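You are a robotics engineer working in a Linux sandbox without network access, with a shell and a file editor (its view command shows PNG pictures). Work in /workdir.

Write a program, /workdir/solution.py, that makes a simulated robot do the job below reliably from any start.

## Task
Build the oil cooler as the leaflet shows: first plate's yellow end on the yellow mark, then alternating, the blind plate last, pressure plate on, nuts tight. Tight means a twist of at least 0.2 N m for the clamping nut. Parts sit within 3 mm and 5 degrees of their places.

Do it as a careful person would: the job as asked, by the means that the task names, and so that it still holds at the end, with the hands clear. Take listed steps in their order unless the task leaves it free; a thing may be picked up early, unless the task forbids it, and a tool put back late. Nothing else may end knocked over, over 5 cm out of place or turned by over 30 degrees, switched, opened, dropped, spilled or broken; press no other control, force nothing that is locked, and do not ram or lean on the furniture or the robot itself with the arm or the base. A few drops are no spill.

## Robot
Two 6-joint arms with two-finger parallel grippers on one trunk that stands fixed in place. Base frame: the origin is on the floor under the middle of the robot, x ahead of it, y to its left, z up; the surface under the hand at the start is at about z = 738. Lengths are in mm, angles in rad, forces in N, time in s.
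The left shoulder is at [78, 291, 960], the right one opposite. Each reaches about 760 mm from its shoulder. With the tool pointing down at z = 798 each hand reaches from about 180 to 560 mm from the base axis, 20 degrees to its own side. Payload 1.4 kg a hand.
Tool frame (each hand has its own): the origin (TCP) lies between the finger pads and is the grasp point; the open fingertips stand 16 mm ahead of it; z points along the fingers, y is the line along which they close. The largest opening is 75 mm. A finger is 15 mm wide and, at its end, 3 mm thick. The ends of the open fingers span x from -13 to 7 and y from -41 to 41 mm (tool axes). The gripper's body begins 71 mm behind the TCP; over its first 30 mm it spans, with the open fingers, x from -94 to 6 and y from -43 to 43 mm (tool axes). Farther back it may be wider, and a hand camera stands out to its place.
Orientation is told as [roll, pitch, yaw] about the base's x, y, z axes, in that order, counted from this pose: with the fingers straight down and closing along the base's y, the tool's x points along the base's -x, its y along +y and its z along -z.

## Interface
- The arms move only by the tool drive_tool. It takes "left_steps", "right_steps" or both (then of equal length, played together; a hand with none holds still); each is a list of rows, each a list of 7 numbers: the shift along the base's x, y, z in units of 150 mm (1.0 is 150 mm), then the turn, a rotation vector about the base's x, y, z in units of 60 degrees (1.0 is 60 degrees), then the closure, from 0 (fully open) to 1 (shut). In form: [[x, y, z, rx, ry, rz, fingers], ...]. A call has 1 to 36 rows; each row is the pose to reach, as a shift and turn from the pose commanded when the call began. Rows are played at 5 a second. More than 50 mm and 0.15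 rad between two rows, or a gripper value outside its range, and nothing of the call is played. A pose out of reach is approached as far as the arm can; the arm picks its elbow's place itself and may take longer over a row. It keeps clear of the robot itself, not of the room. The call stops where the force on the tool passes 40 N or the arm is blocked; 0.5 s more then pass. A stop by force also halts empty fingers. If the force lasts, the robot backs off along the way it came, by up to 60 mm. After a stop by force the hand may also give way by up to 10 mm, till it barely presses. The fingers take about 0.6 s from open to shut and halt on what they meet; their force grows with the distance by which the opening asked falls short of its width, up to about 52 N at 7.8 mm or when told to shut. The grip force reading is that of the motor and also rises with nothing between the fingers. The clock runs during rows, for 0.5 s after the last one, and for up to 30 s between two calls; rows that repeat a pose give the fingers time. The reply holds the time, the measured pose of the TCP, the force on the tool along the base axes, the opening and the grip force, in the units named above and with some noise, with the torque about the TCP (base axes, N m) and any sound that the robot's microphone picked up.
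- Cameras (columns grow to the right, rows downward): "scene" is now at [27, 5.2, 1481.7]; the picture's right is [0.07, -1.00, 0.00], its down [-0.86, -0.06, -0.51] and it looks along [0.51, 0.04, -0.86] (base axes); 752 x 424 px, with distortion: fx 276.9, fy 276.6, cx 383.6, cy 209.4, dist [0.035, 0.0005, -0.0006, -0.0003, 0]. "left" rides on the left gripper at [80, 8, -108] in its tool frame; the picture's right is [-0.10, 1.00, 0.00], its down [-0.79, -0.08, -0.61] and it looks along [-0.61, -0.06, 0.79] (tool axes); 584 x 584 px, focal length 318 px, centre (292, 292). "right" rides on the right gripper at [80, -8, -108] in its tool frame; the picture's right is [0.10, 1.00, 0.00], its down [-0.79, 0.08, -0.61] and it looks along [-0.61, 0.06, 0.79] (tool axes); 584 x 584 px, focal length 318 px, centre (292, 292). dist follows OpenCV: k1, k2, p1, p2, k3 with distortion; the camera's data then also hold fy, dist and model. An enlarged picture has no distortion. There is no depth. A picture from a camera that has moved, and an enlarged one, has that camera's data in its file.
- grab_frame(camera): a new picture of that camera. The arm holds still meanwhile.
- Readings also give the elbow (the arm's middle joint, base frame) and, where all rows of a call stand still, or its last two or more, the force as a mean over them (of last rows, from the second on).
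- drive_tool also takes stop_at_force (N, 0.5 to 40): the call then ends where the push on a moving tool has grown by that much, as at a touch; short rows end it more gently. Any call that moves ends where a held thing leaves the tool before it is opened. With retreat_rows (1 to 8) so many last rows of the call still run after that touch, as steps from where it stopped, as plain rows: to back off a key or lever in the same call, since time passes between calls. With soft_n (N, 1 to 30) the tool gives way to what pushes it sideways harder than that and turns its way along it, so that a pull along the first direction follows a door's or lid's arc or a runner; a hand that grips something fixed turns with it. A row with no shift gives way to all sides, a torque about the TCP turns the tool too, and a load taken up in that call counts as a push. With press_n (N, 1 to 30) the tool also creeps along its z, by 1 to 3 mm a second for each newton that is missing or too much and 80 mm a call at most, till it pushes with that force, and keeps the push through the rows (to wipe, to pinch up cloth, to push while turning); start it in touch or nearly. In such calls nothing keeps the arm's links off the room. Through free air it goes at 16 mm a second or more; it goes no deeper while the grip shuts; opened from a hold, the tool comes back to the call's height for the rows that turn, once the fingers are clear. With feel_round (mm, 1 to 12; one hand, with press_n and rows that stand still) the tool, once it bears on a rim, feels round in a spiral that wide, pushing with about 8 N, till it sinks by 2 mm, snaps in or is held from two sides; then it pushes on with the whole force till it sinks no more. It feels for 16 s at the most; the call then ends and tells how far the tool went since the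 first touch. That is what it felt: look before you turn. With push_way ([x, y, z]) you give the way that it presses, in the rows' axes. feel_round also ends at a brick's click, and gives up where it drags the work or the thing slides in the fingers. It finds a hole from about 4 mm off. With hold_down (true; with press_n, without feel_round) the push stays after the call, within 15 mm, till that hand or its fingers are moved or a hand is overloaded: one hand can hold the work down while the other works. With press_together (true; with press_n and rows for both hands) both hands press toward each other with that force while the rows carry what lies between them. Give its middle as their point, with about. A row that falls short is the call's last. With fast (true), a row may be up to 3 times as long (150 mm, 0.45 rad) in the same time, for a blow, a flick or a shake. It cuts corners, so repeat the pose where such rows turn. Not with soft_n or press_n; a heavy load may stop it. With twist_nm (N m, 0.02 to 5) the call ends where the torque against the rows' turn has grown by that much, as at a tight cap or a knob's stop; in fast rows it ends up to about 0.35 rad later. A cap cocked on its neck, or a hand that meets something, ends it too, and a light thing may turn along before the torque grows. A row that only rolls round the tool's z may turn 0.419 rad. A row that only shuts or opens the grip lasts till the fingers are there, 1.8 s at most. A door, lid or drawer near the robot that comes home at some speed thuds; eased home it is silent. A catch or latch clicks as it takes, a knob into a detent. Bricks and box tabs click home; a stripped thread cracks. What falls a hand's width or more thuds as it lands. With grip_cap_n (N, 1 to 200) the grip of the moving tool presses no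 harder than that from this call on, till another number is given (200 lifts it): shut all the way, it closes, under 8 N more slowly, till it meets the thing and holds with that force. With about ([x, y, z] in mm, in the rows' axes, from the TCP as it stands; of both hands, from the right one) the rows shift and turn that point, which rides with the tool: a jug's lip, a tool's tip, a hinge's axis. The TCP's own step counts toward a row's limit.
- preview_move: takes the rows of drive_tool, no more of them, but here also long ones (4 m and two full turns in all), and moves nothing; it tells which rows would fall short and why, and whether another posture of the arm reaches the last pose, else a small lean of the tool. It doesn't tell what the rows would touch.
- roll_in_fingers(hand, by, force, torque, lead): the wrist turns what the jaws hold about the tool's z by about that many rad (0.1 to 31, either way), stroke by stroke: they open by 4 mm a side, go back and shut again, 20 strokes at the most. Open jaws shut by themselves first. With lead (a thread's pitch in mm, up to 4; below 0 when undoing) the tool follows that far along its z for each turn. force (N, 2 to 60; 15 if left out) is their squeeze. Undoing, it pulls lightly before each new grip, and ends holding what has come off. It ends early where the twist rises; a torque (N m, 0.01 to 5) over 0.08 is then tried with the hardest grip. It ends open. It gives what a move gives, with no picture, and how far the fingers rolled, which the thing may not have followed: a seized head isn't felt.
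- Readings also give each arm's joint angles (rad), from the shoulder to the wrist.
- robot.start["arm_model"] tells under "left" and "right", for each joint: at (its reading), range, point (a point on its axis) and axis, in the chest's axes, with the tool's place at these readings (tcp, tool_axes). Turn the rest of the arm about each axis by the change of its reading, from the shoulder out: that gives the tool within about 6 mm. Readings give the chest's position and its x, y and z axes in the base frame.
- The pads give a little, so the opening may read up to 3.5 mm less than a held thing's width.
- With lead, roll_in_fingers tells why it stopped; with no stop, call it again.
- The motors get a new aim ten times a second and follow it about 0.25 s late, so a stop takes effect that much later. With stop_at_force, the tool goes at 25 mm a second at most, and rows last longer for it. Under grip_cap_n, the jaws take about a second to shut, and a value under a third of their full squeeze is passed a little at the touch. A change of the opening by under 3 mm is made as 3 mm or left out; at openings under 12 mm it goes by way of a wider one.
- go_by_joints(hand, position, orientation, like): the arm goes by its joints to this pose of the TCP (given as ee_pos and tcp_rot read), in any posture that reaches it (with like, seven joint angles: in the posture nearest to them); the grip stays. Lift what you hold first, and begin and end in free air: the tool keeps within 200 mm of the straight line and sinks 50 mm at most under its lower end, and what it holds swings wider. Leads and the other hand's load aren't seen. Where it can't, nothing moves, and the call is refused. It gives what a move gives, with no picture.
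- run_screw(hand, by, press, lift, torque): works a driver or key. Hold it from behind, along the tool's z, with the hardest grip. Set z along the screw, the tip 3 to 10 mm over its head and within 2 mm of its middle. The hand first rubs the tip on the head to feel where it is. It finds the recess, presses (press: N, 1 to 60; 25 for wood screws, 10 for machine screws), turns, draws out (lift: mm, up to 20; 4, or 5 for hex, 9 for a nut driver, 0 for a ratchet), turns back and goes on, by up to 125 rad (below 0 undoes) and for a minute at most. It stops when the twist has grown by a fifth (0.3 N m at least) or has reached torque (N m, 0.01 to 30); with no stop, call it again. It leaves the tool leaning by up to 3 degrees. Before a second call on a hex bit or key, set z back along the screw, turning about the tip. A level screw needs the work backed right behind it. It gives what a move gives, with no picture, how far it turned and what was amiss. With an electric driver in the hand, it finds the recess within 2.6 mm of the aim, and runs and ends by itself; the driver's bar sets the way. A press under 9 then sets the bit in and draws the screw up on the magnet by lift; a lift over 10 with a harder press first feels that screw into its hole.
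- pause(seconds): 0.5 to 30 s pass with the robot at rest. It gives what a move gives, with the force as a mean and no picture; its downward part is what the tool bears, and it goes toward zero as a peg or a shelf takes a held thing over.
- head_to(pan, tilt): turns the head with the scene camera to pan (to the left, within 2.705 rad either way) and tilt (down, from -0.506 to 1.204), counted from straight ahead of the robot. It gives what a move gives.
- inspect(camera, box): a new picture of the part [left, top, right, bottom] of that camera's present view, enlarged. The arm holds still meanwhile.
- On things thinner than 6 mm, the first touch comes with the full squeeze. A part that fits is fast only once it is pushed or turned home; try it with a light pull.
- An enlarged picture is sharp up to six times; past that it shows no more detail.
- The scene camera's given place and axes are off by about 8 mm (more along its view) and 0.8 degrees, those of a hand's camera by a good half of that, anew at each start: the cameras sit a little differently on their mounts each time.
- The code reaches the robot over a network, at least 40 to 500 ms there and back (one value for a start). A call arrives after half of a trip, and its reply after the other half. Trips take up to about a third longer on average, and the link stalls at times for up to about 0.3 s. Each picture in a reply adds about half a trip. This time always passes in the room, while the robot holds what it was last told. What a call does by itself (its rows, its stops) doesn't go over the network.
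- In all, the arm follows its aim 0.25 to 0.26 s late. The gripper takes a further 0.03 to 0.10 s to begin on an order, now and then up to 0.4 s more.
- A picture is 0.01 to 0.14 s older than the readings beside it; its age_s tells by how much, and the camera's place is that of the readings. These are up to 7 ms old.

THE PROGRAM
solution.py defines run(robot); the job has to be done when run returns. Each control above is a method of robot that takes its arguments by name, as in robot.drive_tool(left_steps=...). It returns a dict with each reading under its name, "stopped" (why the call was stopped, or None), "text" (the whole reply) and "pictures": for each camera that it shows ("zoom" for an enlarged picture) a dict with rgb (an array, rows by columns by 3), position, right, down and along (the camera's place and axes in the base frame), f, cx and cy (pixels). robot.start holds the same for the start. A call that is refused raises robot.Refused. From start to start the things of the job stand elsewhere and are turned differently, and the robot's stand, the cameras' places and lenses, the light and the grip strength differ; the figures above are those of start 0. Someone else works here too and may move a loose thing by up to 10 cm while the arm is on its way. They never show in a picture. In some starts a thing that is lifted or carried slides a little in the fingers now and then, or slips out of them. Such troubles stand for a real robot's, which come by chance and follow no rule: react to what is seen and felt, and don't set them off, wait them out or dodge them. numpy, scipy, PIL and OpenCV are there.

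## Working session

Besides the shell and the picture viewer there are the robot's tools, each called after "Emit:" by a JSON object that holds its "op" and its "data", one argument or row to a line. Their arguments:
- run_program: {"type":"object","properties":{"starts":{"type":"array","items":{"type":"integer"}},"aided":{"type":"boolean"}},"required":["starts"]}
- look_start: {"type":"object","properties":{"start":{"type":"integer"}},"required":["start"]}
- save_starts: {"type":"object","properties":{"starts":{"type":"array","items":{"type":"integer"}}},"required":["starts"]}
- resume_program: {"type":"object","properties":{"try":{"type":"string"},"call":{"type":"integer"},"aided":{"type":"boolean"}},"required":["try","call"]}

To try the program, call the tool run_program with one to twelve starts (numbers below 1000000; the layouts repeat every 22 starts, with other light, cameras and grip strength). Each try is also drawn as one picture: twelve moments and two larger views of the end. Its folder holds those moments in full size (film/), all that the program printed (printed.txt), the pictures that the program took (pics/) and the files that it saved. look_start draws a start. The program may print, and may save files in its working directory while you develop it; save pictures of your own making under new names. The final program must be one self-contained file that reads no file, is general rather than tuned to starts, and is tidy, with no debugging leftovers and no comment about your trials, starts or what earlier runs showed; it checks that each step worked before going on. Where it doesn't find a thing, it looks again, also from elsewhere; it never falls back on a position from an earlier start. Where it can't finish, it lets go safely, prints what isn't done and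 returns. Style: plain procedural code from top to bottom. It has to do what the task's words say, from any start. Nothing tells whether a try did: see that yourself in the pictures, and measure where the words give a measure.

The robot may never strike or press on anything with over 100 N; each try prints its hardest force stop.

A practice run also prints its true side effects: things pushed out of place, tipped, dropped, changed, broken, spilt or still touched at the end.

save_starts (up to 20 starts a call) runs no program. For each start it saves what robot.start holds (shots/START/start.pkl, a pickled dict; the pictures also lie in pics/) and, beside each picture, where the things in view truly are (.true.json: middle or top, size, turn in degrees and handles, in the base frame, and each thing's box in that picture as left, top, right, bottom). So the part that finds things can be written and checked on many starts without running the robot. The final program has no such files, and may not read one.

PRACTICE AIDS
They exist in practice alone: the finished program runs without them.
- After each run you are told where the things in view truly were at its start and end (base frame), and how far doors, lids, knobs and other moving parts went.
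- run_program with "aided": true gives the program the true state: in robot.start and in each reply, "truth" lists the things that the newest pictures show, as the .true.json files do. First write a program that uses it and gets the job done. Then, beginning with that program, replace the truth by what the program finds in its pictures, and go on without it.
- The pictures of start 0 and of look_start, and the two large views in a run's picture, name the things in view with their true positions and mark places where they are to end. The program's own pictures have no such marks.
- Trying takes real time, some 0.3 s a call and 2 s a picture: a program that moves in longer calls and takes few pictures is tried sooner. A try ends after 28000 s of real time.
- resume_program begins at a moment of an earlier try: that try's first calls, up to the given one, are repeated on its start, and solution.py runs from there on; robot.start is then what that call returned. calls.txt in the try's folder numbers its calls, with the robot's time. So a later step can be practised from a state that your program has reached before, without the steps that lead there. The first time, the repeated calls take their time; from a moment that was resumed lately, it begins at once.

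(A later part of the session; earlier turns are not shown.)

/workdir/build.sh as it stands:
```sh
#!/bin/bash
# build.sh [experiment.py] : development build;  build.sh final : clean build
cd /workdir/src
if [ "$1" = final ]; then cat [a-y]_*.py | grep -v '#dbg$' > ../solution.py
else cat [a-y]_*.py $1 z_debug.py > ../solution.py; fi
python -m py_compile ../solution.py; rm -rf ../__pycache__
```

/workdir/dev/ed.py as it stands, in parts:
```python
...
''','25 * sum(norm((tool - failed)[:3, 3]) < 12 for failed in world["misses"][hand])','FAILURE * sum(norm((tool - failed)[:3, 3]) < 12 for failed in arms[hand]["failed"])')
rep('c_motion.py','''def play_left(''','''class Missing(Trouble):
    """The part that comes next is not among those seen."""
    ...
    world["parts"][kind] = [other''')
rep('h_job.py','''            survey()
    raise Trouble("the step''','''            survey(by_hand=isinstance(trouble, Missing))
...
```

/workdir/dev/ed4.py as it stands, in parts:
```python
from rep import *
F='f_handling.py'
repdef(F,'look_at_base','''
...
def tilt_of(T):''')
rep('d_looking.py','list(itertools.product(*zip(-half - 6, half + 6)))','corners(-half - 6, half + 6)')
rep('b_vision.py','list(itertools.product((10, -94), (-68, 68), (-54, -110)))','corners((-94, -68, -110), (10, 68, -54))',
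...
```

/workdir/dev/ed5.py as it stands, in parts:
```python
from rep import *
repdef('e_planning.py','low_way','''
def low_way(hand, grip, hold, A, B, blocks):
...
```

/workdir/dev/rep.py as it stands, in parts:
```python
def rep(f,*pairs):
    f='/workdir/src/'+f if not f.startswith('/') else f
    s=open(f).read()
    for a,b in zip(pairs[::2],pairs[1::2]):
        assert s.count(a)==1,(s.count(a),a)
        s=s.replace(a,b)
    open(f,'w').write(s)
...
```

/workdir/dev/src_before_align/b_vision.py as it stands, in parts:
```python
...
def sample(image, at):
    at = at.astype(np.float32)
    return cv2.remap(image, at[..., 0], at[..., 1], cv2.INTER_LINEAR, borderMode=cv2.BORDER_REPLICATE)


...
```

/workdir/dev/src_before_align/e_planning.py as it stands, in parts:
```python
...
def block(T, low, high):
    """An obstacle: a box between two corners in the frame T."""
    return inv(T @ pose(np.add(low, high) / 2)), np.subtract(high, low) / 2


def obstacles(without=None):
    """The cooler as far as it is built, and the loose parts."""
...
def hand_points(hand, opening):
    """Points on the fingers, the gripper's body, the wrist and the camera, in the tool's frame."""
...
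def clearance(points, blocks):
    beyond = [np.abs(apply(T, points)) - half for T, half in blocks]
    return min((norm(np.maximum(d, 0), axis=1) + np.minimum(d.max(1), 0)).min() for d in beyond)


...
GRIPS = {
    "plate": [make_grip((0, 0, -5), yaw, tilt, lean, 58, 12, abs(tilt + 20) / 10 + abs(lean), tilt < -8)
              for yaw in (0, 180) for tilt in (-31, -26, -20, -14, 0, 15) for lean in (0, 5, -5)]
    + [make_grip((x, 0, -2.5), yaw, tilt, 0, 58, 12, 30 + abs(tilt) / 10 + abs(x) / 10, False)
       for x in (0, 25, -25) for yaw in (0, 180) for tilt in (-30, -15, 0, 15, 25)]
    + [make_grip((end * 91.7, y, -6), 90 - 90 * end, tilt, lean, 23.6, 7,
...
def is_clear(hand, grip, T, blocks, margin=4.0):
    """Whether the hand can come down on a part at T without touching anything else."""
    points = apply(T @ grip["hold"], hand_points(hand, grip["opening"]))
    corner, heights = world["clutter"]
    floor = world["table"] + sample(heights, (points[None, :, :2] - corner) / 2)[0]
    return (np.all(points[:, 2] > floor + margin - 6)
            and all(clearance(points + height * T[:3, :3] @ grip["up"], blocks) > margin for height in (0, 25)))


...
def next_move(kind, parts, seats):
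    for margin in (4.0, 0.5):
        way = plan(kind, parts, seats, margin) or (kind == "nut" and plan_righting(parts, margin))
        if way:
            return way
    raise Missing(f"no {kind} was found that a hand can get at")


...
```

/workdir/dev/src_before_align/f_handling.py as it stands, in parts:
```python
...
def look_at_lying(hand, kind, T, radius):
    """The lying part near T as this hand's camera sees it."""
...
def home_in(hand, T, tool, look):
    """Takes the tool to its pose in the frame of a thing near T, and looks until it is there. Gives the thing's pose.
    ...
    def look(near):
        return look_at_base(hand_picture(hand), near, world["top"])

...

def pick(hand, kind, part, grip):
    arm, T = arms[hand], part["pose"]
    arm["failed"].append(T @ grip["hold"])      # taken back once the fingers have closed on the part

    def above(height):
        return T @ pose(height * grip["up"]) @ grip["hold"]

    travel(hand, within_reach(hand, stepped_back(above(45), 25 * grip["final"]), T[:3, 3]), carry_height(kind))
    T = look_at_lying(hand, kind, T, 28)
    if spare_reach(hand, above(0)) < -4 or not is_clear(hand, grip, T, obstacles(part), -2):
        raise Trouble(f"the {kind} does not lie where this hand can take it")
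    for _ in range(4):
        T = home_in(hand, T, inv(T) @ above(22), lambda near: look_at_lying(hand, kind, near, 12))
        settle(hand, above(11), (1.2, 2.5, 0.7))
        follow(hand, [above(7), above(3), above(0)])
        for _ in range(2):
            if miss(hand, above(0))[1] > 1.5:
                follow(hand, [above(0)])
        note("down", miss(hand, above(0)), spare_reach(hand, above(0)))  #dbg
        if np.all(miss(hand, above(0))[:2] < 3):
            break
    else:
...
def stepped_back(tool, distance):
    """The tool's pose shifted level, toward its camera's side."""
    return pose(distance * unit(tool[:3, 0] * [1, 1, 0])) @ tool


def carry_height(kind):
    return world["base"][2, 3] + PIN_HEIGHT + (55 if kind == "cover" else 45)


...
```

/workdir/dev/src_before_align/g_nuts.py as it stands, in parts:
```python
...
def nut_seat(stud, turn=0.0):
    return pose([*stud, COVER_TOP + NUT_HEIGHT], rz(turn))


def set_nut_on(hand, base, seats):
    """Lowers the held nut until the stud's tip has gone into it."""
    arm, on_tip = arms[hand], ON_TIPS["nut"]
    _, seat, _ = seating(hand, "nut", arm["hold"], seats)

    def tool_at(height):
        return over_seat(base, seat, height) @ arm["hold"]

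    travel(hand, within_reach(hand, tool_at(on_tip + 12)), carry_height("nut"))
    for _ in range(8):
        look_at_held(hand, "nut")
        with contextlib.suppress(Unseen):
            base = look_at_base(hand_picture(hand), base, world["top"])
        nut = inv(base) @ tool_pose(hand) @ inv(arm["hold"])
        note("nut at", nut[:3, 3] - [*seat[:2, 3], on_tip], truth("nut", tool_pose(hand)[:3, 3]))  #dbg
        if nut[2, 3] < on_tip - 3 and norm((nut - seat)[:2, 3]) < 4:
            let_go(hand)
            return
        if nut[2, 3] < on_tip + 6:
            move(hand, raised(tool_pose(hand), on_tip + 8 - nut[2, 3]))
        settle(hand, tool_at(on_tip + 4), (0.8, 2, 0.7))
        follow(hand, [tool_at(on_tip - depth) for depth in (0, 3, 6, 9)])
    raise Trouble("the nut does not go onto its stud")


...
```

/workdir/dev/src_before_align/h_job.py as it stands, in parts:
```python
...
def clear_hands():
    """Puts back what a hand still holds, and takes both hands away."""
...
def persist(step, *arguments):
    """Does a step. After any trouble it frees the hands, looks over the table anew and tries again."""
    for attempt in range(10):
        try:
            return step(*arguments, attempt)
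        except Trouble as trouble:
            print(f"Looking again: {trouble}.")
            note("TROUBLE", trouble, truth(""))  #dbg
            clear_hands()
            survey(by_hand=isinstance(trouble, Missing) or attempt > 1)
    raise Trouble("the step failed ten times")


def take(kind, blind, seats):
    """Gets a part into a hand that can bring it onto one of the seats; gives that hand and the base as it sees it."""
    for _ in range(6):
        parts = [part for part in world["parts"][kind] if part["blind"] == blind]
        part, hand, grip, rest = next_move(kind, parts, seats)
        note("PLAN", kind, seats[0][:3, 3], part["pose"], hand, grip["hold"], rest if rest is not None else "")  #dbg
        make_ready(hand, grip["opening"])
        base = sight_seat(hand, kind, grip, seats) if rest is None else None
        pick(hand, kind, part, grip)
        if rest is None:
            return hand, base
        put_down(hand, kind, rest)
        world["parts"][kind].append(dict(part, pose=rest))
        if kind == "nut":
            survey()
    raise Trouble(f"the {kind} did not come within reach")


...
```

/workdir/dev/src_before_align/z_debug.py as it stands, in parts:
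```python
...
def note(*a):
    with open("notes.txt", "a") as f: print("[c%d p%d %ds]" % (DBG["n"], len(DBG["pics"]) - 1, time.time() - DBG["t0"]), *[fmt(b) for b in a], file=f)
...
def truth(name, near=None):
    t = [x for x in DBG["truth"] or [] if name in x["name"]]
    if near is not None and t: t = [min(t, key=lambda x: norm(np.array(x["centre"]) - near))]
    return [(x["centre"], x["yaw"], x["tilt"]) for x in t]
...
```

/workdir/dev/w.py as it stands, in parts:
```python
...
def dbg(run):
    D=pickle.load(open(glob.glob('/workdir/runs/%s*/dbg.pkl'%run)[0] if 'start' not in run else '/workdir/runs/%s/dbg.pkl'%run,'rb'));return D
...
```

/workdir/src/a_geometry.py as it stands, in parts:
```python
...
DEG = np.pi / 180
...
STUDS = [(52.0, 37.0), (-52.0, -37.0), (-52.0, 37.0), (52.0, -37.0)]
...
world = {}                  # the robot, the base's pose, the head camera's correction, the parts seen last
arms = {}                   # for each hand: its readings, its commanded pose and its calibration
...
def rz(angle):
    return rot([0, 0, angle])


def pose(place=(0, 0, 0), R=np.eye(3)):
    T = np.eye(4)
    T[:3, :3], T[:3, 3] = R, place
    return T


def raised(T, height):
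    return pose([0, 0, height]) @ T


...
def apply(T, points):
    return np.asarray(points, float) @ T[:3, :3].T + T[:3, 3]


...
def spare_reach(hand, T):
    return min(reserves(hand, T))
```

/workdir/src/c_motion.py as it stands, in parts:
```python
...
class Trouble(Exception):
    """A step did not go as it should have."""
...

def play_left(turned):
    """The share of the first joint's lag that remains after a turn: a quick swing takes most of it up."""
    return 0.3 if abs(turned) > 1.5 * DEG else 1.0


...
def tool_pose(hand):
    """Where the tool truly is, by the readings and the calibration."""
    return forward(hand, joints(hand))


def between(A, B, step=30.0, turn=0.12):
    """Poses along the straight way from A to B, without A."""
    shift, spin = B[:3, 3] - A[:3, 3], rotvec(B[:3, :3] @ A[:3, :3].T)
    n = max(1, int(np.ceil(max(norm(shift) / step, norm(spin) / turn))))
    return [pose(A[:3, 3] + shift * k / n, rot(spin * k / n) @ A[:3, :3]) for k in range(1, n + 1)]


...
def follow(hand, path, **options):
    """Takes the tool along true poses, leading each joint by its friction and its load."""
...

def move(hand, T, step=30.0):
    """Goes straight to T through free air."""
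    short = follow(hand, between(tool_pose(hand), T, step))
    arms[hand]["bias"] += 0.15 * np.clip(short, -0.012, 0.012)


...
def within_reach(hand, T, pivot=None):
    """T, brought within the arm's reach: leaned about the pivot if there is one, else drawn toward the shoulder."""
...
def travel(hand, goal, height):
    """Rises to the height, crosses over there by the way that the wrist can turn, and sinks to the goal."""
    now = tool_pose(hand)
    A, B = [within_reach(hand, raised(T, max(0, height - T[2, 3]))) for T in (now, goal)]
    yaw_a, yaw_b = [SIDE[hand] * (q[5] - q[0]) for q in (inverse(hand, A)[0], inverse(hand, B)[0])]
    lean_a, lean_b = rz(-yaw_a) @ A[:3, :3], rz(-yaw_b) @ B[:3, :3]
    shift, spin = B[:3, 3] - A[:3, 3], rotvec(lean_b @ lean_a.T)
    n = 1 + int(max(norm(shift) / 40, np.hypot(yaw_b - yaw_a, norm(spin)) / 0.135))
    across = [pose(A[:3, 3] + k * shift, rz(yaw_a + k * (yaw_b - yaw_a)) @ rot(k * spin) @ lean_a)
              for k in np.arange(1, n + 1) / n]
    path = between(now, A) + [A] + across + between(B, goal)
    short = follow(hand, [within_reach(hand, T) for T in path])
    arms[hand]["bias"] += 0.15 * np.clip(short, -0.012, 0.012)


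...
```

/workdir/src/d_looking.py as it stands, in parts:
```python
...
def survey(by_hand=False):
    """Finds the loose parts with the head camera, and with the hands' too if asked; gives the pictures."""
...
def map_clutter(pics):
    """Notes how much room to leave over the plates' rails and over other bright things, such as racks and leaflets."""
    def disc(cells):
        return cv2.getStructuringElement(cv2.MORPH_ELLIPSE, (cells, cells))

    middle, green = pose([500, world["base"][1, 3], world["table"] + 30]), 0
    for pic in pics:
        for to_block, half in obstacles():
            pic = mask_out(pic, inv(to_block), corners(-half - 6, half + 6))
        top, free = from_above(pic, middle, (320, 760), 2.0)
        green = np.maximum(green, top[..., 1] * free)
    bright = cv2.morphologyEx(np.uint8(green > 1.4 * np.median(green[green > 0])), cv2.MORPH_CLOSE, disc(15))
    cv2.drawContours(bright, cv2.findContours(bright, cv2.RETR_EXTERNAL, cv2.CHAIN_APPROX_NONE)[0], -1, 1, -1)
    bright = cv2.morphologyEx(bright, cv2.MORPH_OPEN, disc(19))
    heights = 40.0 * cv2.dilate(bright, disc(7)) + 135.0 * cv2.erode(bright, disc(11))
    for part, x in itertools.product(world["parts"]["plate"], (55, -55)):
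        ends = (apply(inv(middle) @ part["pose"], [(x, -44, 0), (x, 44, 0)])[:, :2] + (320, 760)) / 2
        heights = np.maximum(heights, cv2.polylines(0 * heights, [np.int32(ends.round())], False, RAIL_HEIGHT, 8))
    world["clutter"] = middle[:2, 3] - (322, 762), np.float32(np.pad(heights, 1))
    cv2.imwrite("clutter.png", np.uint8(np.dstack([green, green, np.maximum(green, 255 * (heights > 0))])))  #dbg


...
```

View /workdir/dev/a.png

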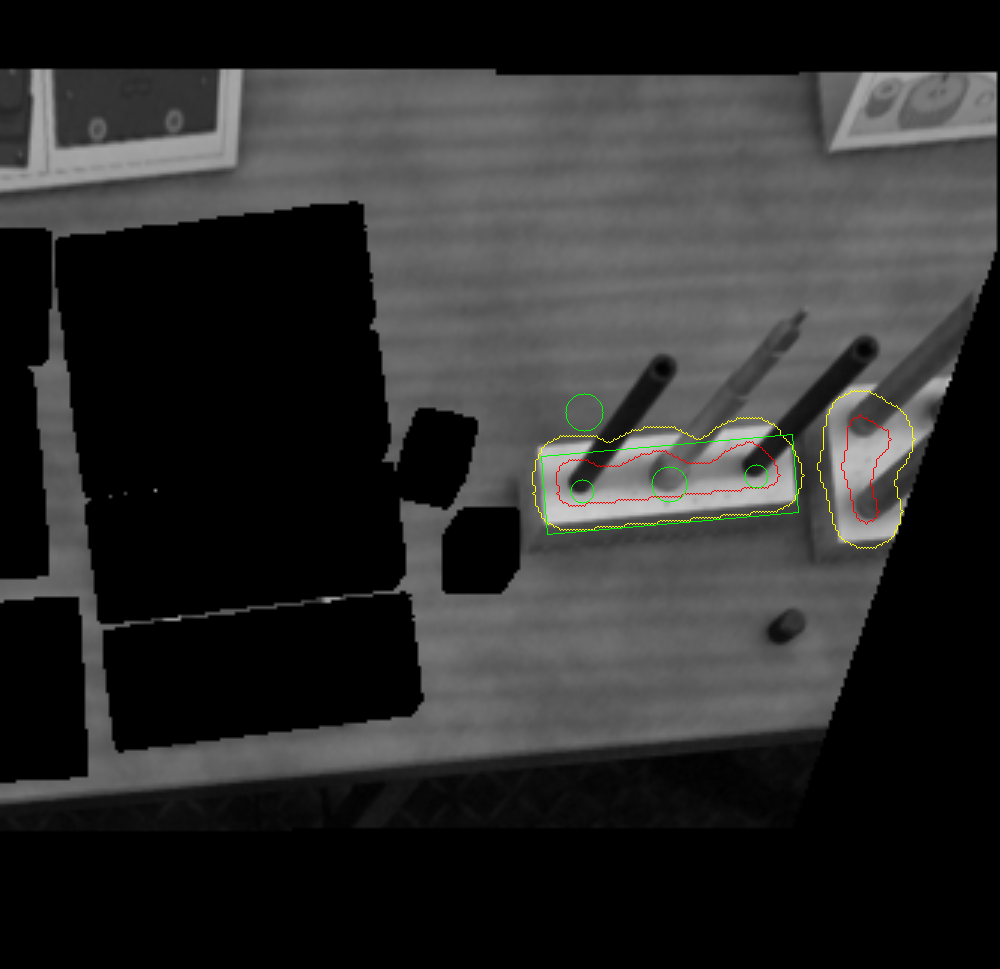

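```bash
cd /workdir/dev && cat > t85.py <<'E'
from w import *
D=dbg('034_start54');world.update(D['world']);arms.update(D['arms'])
for a in arms.values(): a['offsets']*=0;a['failed']=[]
c,H=world['clutter'];z=world['table']
Hd=pose([501,-408,z],rz(-85*DEG))
true=[block(Hd,(-84,-26,0),(84,26,45)),block(Hd,(-66,-8,0),(-50,8,132)),block(Hd,(50,-8,0),(66,8,132)),block(Hd,(-12,-12,0),(12,12,167))]
for spot in ((549,-351),(545,-380),(560,-400),(580,-410),(500,-300),(455,-360),(450,-400),(535,-320)):
  T=pose([*spot,z+16]);print(spot)
  for er in (0,3,5,7,10):
    world['clutter']=c,cv2.erode(H,cv2.getStructuringElement(cv2.MORPH_ELLIPSE,(2*er+1,)*2))
    r=[(round(min(clearance(apply(raised(T,u)@g['hold'],hand_points('right',g['opening'])),true) for u in (0,25,50))),round(spare_reach('right',T@g['hold']))) for g in GRIPS['nut'] if spare_reach('right',T@g['hold'])>0 and is_clear('right',g,T,obstacles(world['parts']['nut'][0]),.5)]
    print('   ',er,len(r),sorted(r)[:3],sorted(r)[-2:])
E
python t85.py
```

```text
(549, -351)
    0 0 [] []
    3 0 [] []
    5 2 [(-4, 18), (0, 2)] [(-4, 18), (0, 2)]
    7 35 [(-10, 31), (-10, 51), (-8, 110)] [(1, 29), (1, 58)]
    10 91 [(-12, 44), (-11, 23), (-11, 45)] [(1, 29), (1, 58)]
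(545, -380)
    0 0 [] []
    3 0 [] []
    5 0 [] []
    7 14 [(-9, 34), (-8, 31), (-8, 50)] [(-5, 32), (0, 28)]
    10 67 [(-14, 86), (-13, 82), (-12, 1)] [(-5, 59), (0, 28)]
(560, -400)
    0 0 [] []
    3 0 [] []
    5 2 [(0, 3), (2, 15)] [(0, 3), (2, 15)]
    7 41 [(-11, 71), (-10, 11), (-10, 97)] [(0, 16), (2, 15)]
    10 85 [(-11, 71), (-11, 74), (-11, 119)] [(0, 16), (2, 15)]
(580, -410)
    0 10 [(8, 41), (10, 31), (12, 8)] [(16, 7), (16, 10)]
    3 15 [(3, 33), (5, 49), (7, 2)] [(16, 7), (16, 10)]
    5 23 [(-6, 39), (-6, 51), (-1, 10)] [(16, 7), (16, 10)]
    7 51 [(-10, 51), (-10, 100), (-10, 103)] [(16, 7), (16, 10)]
    10 59 [(-10, 51), (-10, 92), (-10, 100)] [(16, 7), (16, 10)]
(500, -300)
    0 3 [(5, 4), (10, 109), (16, 43)] [(10, 109), (16, 43)]
    3 8 [(-4, 82), (-2, 56), (-1, 107)] [(10, 109), (16, 43)]
    5 17 [(-7, 22), (-7, 100), (-6, 46)] [(10, 109), (16, 43)]
    7 70 [(-12, 214), (-11, 190), (-9, 84)] [(10, 109), (16, 43)]
    10 98 [(-13, 65), (-12, 4), (-12, 145)] [(10, 109), (16, 43)]
(455, -360)
    0 1 [(4, 211)] [(4, 211)]
    3 3 [(-2, 230), (0, 210), (4, 211)] [(0, 210), (4, 211)]
    5 5 [(-6, 226), (-6, 233), (-2, 230)] [(0, 210), (4, 211)]
    7 33 [(-13, 3), (-13, 12), (-13, 65)] [(0, 210), (4, 211)]
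    10 96 [(-17, 122), (-16, 85), (-15, 40)] [(0, 210), (4, 211)]
(450, -400)
    0 2 [(5, 237), (9, 218)] [(5, 237), (9, 218)]
    3 6 [(-3, 57), (-3, 214), (-2, 228)] [(5, 237), (9, 218)]
    5 11 [(-11, 110), (-9, 113), (-5, 8)] [(5, 237), (9, 218)]
    7 43 [(-11, 11), (-11, 49), (-11, 55)] [(5, 237), (9, 218)]
    10 103 [(-14, 36), (-13, 83), (-13, 87)] [(5, 237), (9, 218)]
(535, -320)
    0 0 [] []
    3 0 [] []
    5 4 [(-3, 54), (0, 10), (1, 9)] [(1, 9), (1, 44)]
    7 33 [(-9, 48), (-9, 52), (-8, 0)] [(1, 9), (1, 44)]
    10 89 [(-13, 167), (-12, 49), (-12, 54)] [(1, 9), (1, 44)]
```

```bash
cd /workdir/dev && cat > t85.py <<'E'
from w import *
D=dbg('034_start54');world.update(D['world']);arms.update(D['arms'])
for a in arms.values(): a['offsets']*=0;a['failed']=[]
c,H=world['clutter'];z=world['table']
Hd=pose([501,-408,z],rz(-85*DEG))
true=[block(Hd,(-84,-26,0),(84,26,45)),block(Hd,(-66,-8,0),(-50,8,132)),block(Hd,(50,-8,0),(66,8,132)),block(Hd,(-12,-12,0),(12,12,167))]
for spot in ((549,-351),(545,-380),(560,-400),(455,-360),(535,-320)):
  T=pose([*spot,z+16]);print(spot);world['parts']['nut']=[dict(pose=T,blind=False)]
  for er in (0,2,4,6):
    world['clutter']=c,np.maximum(cv2.erode(np.minimum(H,40),cv2.getStructuringElement(cv2.MORPH_ELLIPSE,(2*er+1,)*2)),H*(H>50))
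    t=time.time()
    try: _,h,g,rest=next_move('nut',world['parts']['nut'],[nut_seat(STUDS[0],t*DEG) for t in range(0,360,15)])
    except Missing: print('   ',er,None,round(time.time()-t));continue
    print('   ',er,[round(min(clearance(apply(raised(T,u)@g['hold'],hand_points('right',g['opening'])),[b]) for u in (0,25,50))) for b in true],(T@g['hold'])[:3,1:3].T.round(1).tolist(),round(time.time()-t))
E
python t85.py
```

```text
(549, -351)
    0 None 20
    2 None 19
    4 None 19
    6 [-1, 15, 56, 16] [[-1.0, 0.3, 0.0], [-0.1, -0.3, -1.0]] 9
(545, -380)
    0 None 19
    2 None 19
    4 None 20
    6 None 20
(560, -400)
    0 None 22
    2 None 22
    4 None 23
    6 None 23
(455, -360)
    0 [8, 4, 52, 4] [[0.0, 1.0, 0.0], [0.6, 0.0, -0.8]] 1
    2 [8, 4, 52, 4] [[0.0, 1.0, 0.0], [0.6, 0.0, -0.8]] 1
    4 [8, 4, 52, 4] [[0.0, 1.0, 0.0], [0.6, 0.0, -0.8]] 1
    6 [8, 4, 52, 4] [[0.0, 1.0, 0.0], [0.6, 0.0, -0.8]] 1
(535, -320)
    0 None 23
    2 [2, 18, 82, 20] [[-1.0, 0.3, 0.0], [-0.1, -0.3, -1.0]] 12
    4 [-3, 17, 43, 16] [[-1.0, 0.0, 0.0], [0.0, 0.0, -1.0]] 11
    6 [-3, 17, 43, 16] [[-1.0, 0.0, 0.0], [0.0, 0.0, -1.0]] 11
```

```bash
cd /workdir/dev && python - <<'E'
from rep import *
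rep('c_motion.py','''def move(hand, T, step=30.0):
    """Goes straight to T through free air."""
    short = follow(hand, between(tool_pose(hand), T, step))
    arms[hand]["bias"] += 0.15 * np.clip(short, -0.012, 0.012)
''','''def glide(hand, path):
    """Follows a path through free air, and learns from how far the joints end short of it."""
    arm, short = arms[hand], follow(hand, path)
    arm["bias"] = np.clip(arm["bias"] + 0.15 * np.clip(short, -0.012, 0.012), -0.025, 0.025)


def move(hand, T, step=30.0):
    glide(hand, between(tool_pose(hand), T, step))
''','''    path = between(now, A) + [A] + across + between(B, goal)
    short = follow(hand, [within_reach(hand, T) for T in path])
    arms[hand]["bias"] += 0.15 * np.clip(short, -0.012, 0.012)
''','''    glide(hand, [within_reach(hand, T) for T in between(now, A) + [A] + across + between(B, goal)])
''','''def play_left(''','''class Moved(Trouble):
    """A part does not lie where the grip that was chosen can take it."""


def play_left(''')
rep('f_handling.py','''    travel(hand, within_reach(hand, stepped_back(above(45), 25 * grip["final"]), T[:3, 3]), carry_height(kind))
    T = look_at_lying(hand, kind, T, 28)
    if spare_reach(hand, above(0)) < -4 or not is_clear(hand, grip, T, obstacles(part), -2):
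        raise Trouble(f"the {kind} does not lie where this hand can take it")
    for _ in range(4):
        T = home_in(hand, T, inv(T) @ above(22), lambda near: look_at_lying(hand, kind, near, 12))
''','''    def look(near, radius=12):
        seen = part["pose"] = look_at_lying(hand, kind, near, radius)
        if spare_reach(hand, seen @ grip["hold"]) < -3.5 or not is_clear(hand, grip, seen, obstacles(part), -2):
            note("MOVED", spare_reach(hand, seen @ grip["hold"]))  #dbg
            raise Moved(f"the {kind} does not lie where this hand can take it")
        return seen

    travel(hand, within_reach(hand, stepped_back(above(45), 25 * grip["final"]), T[:3, 3]), carry_height(kind))
    T = look(T, 28)
    for _ in range(4):
        T = home_in(hand, T, inv(T) @ above(22), look)
''')
rep('h_job.py','''    for attempt in range(10):
        try:
            return step(*arguments, attempt)
        except Trouble as trouble:
            print(f"Looking again: {trouble}.")
            note("TROUBLE", trouble, truth(""))  #dbg
            clear_hands()
            survey(by_hand=isinstance(trouble, Missing) or attempt > 1)
''','''    missing = False
    for attempt in range(10):
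        try:
            if attempt:
                clear_hands()
                survey(by_hand=missing or attempt > 2)
            return step(*arguments, attempt)
        except Trouble as trouble:
            print(f"Looking again: {trouble}.")
            note("TROUBLE", trouble, truth(""))  #dbg
            missing = isinstance(trouble, Missing)
''','''    for _ in range(6):
        parts''','''    for _ in range(8):
        parts''','''        pick(hand, kind, part, grip)
''','''        try:
            pick(hand, kind, part, grip)
        except Moved:
            continue
''')
rep('d_looking.py','''    """Notes how much room to leave over the plates' rails and over other bright things, such as racks and leaflets."""
''','''    """Notes how much room to leave over the plates' rails and over other bright things, such as racks and leaflets.

    There are two maps: one leaves a margin around these things, the other none."""
''','''    heights = 40.0 * cv2.dilate(bright, disc(7)) + 135.0 * cv2.erode(bright, disc(11))
''','''    heights = 175.0 * cv2.erode(bright, disc(11))
''','''    world["clutter"] = middle[:2, 3] - (322, 762), np.float32(np.pad(heights, 1))
''','''    maps = [np.float32(np.pad(np.maximum(heights, 40 * grow(bright, disc(7))), 1)) for grow in (cv2.dilate, cv2.erode)]
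    world["clutter"] = middle[:2, 3] - (322, 762), *maps
''')
rep('e_planning.py','''    corner, heights = world["clutter"]
    floor = world["table"] + sample(heights, (points''','''    corner, wide, tight = world["clutter"]
    floor = world["table"] + sample(wide if margin > 0 else tight, (points''','for margin in (4.0, 0.5):','for margin in (4.0, 1.0, 0.0):')
E
cat t65.py; cat e15.py
```

```text
from w import *
done=set()
for f in sorted(glob.glob('/workdir/runs/03*/state_1.pkl'))[::-1]:
    s=int(f.split('start')[1].split('/')[0])
    if s%22 in done or (len(sys.argv)>1 and s%2!=int(sys.argv[1])): continue
    done.add(s%22)
    W,A,_=pickle.load(open(f,'rb'));world.update(W);arms.update(A)
    if 'rests' not in W: continue
    world['rests']['plate']=[raised(levelled(T), world["table"] + PLATE_ON_RAILS - T[2, 3]) for T in W['rests']['plate']]
    steps=[('plate',k==8,[pose([0,0,4*k+2],rz(k*np.pi))]) for k in range(9)]+[('cover',False,[pose([0,0,44],rz(a)) for a in (0,np.pi)])]+[('nut',False,[pose([*u,60],rz(a*DEG)) for a in range(0,360,15)]) for u in sorted(STUDS,key=lambda u:u[1])]
    out=[];t0=time.time()
    for kind,blind,seats in steps:
        for i in range(3):
            try: part,hand,grip,rest=next_move(kind,[p for p in world['parts'][kind] if p['blind']==blind],seats)
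            except Trouble as e: out.append('FAIL');break
            if rest is not None:
                low=kind=='plate' and low_way(hand,grip,grip['hold'],raised(part['pose'],20),raised(rest,18 if kind=='plate' else 32),obstacles(part))
                out.append('%s>(%d,%s%d,%d,%s)'%(hand[0],spare_reach(hand,part['pose']@grip['hold']),'em'[int(grip['width']>40)],grip['lean'],norm(gap(part['pose'],rest)[3:])/DEG,len(low) if low else 'HIGH'));part['pose']=rest;continue
            out.append('%s%s'%(hand[0].upper(),grip['lean'] or ''))
            world['parts'][kind]=[p for p in world['parts'][kind] if p is not part]
            if kind!='nut':world['top']=kind,seats[0]
            break
    print(s,world['base'][:2,3].round(),' '.join(out),round(time.time()-t0),flush=True)

# practice only: lets parts fall during the lift, to exercise the recovery
_pick = pick
DROPS = dict(n=0, rng=None, studs=set())
def pick(hand, kind, part, grip):
    _pick(hand, kind, part, grip)
    rng = DROPS["rng"] = DROPS["rng"] or np.random.default_rng(int(abs(world["base"][0, 3]) * 1000))
    key = len(world["studs taken"]) if kind == "nut" else (kind, round(world["top"][1][2, 3]) if world["top"] else 0)
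    if key in DROPS["studs"]: return
    DROPS["studs"].add(key)
    if rng.random() > dict(nut=1, plate=0.25, cover=0.6)[kind]: return
    arm = arms[hand]; now = tool_pose(hand)
    follow(hand, between(now, within_reach(hand, raised(now, rng.uniform(30, 110)))))
    now = tool_pose(hand); arm["closure"] = max(0, 1 - (arm["opening"] + 5) / 75)
    follow(hand, [within_reach(hand, pose([*rng.normal(0, 8, 2), 25]) @ now)] * 2)
    set_fingers(hand, 0)
    raise Trouble("FORCED DROP " + kind)
def run_nut_down(stud): gap_under_nut(cooler_picture(), stud)
def tighten_nuts(attempt): pass
def persist(step, *arguments):
    for attempt in range(5):
        try:
            return step(*arguments, attempt)
        except Trouble as trouble:
            note("TROUBLE", trouble)
            clear_hands()
            survey(by_hand=isinstance(trouble, Missing) or attempt > 1)
            note("TRUE", truth("clamping nut"), [t for t in truth("plate") if t[2] > 1])
    raise Trouble("the step failed")
```

```bash
cd /workdir && python - <<'E'
s=open('dev/e15.py').read();s=s[:s.index('def persist')]+'''_survey = survey
def survey(by_hand=False):
    pics = _survey(by_hand); note("TRUE", truth("clamping nut"), [t for t in truth("plate") if t[2] > 1]); return pics
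'''
open('dev/e15.py','w').write(s)
E
./build.sh ../dev/e15.py; rm -rf runs/02[0-9]_* runs/01[0-9]_*; cat dev/m.py dev/tb.py
```

```text
# margins of runs
import re,glob,sys,numpy as np
def arr(s): return np.array(s.split(),float)
for d in sorted(sum([glob.glob('/workdir/runs/%s*'%r) for r in sys.argv[1:]],[])):
    try: N=open(d+'/notes.txt').read()
    except: continue
    def low(pat,n=2):
        v=sorted((float(m[1]),int(m[0])) for m in re.findall(r' p(\d+) \d+s\] '+pat,N));return ' '.join('%.2f(p%d)'%x for x in v[:n])
    print('==',d[14:],re.findall(r'\[c.*END.*',N),'hovers',N.count('] hover'),'nut at',N.count('] nut at'),'plans',N.count('] PLAN'),'downs',N.count('] down'),'lying',N.count('] lying'),'gaps',N.count('] GAP'),'sounds',N.count('SOUND'))
    print('   base',low(r'base \[.*\] ([\d.]+)',3),'| lying',low(r'lying \w+ \[.*\] ([\d.]+)'),'| held',low(r'held \w+ \[.*\] ([\d.]+)'),'| seated',low(r'SEATED\? \[.*\] ([\d.]+)',1),'| view',low(r'view \w+ ([\d.]+)',1),'| fingers',low(r'fingers \w+ \[.*\] ([\d.]+)',1))
    B=np.array([arr(m) for m in re.findall(r'\] base \[(.*)\]',N)]);S=np.array([arr(m) for m in re.findall(r'SEATED\? \[(.*?)\]',N)])
    P=[(float(a),arr(b)) for a,b in re.findall(r'on pins ([\d.]+) \[(.*)\]',N)]
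    if len(S): print('   base off',np.abs(B).max(0).round(1),'seat off',np.abs(S).max(0).round(1),'on pins moved',[round(a,1) for a,b in P])
    for l in re.findall(r'\[c.*(?:TROUBLE|Error)[^(]*',N): print('   ',l[:150])
import re,glob,sys
for d in sorted(sum([glob.glob('/workdir/runs/%s*'%r) for r in sys.argv[1:]],[])):
    N=open(d+'/notes.txt').read();out=[]
    for c,t in re.findall(r'\[(c\d+ p\d+) \d+s\] TROUBLE ([^(\n]*)',N):
        out.append('F'+t.split()[-1][0] if 'FORCED' in t else '<%s %s>'%(c,t.replace('the ','')[:42].strip()))
    print(d[18:],'high',N.count('low way False'),' '.join(out),'ERROR' if 'Traceback' in N else '')
```

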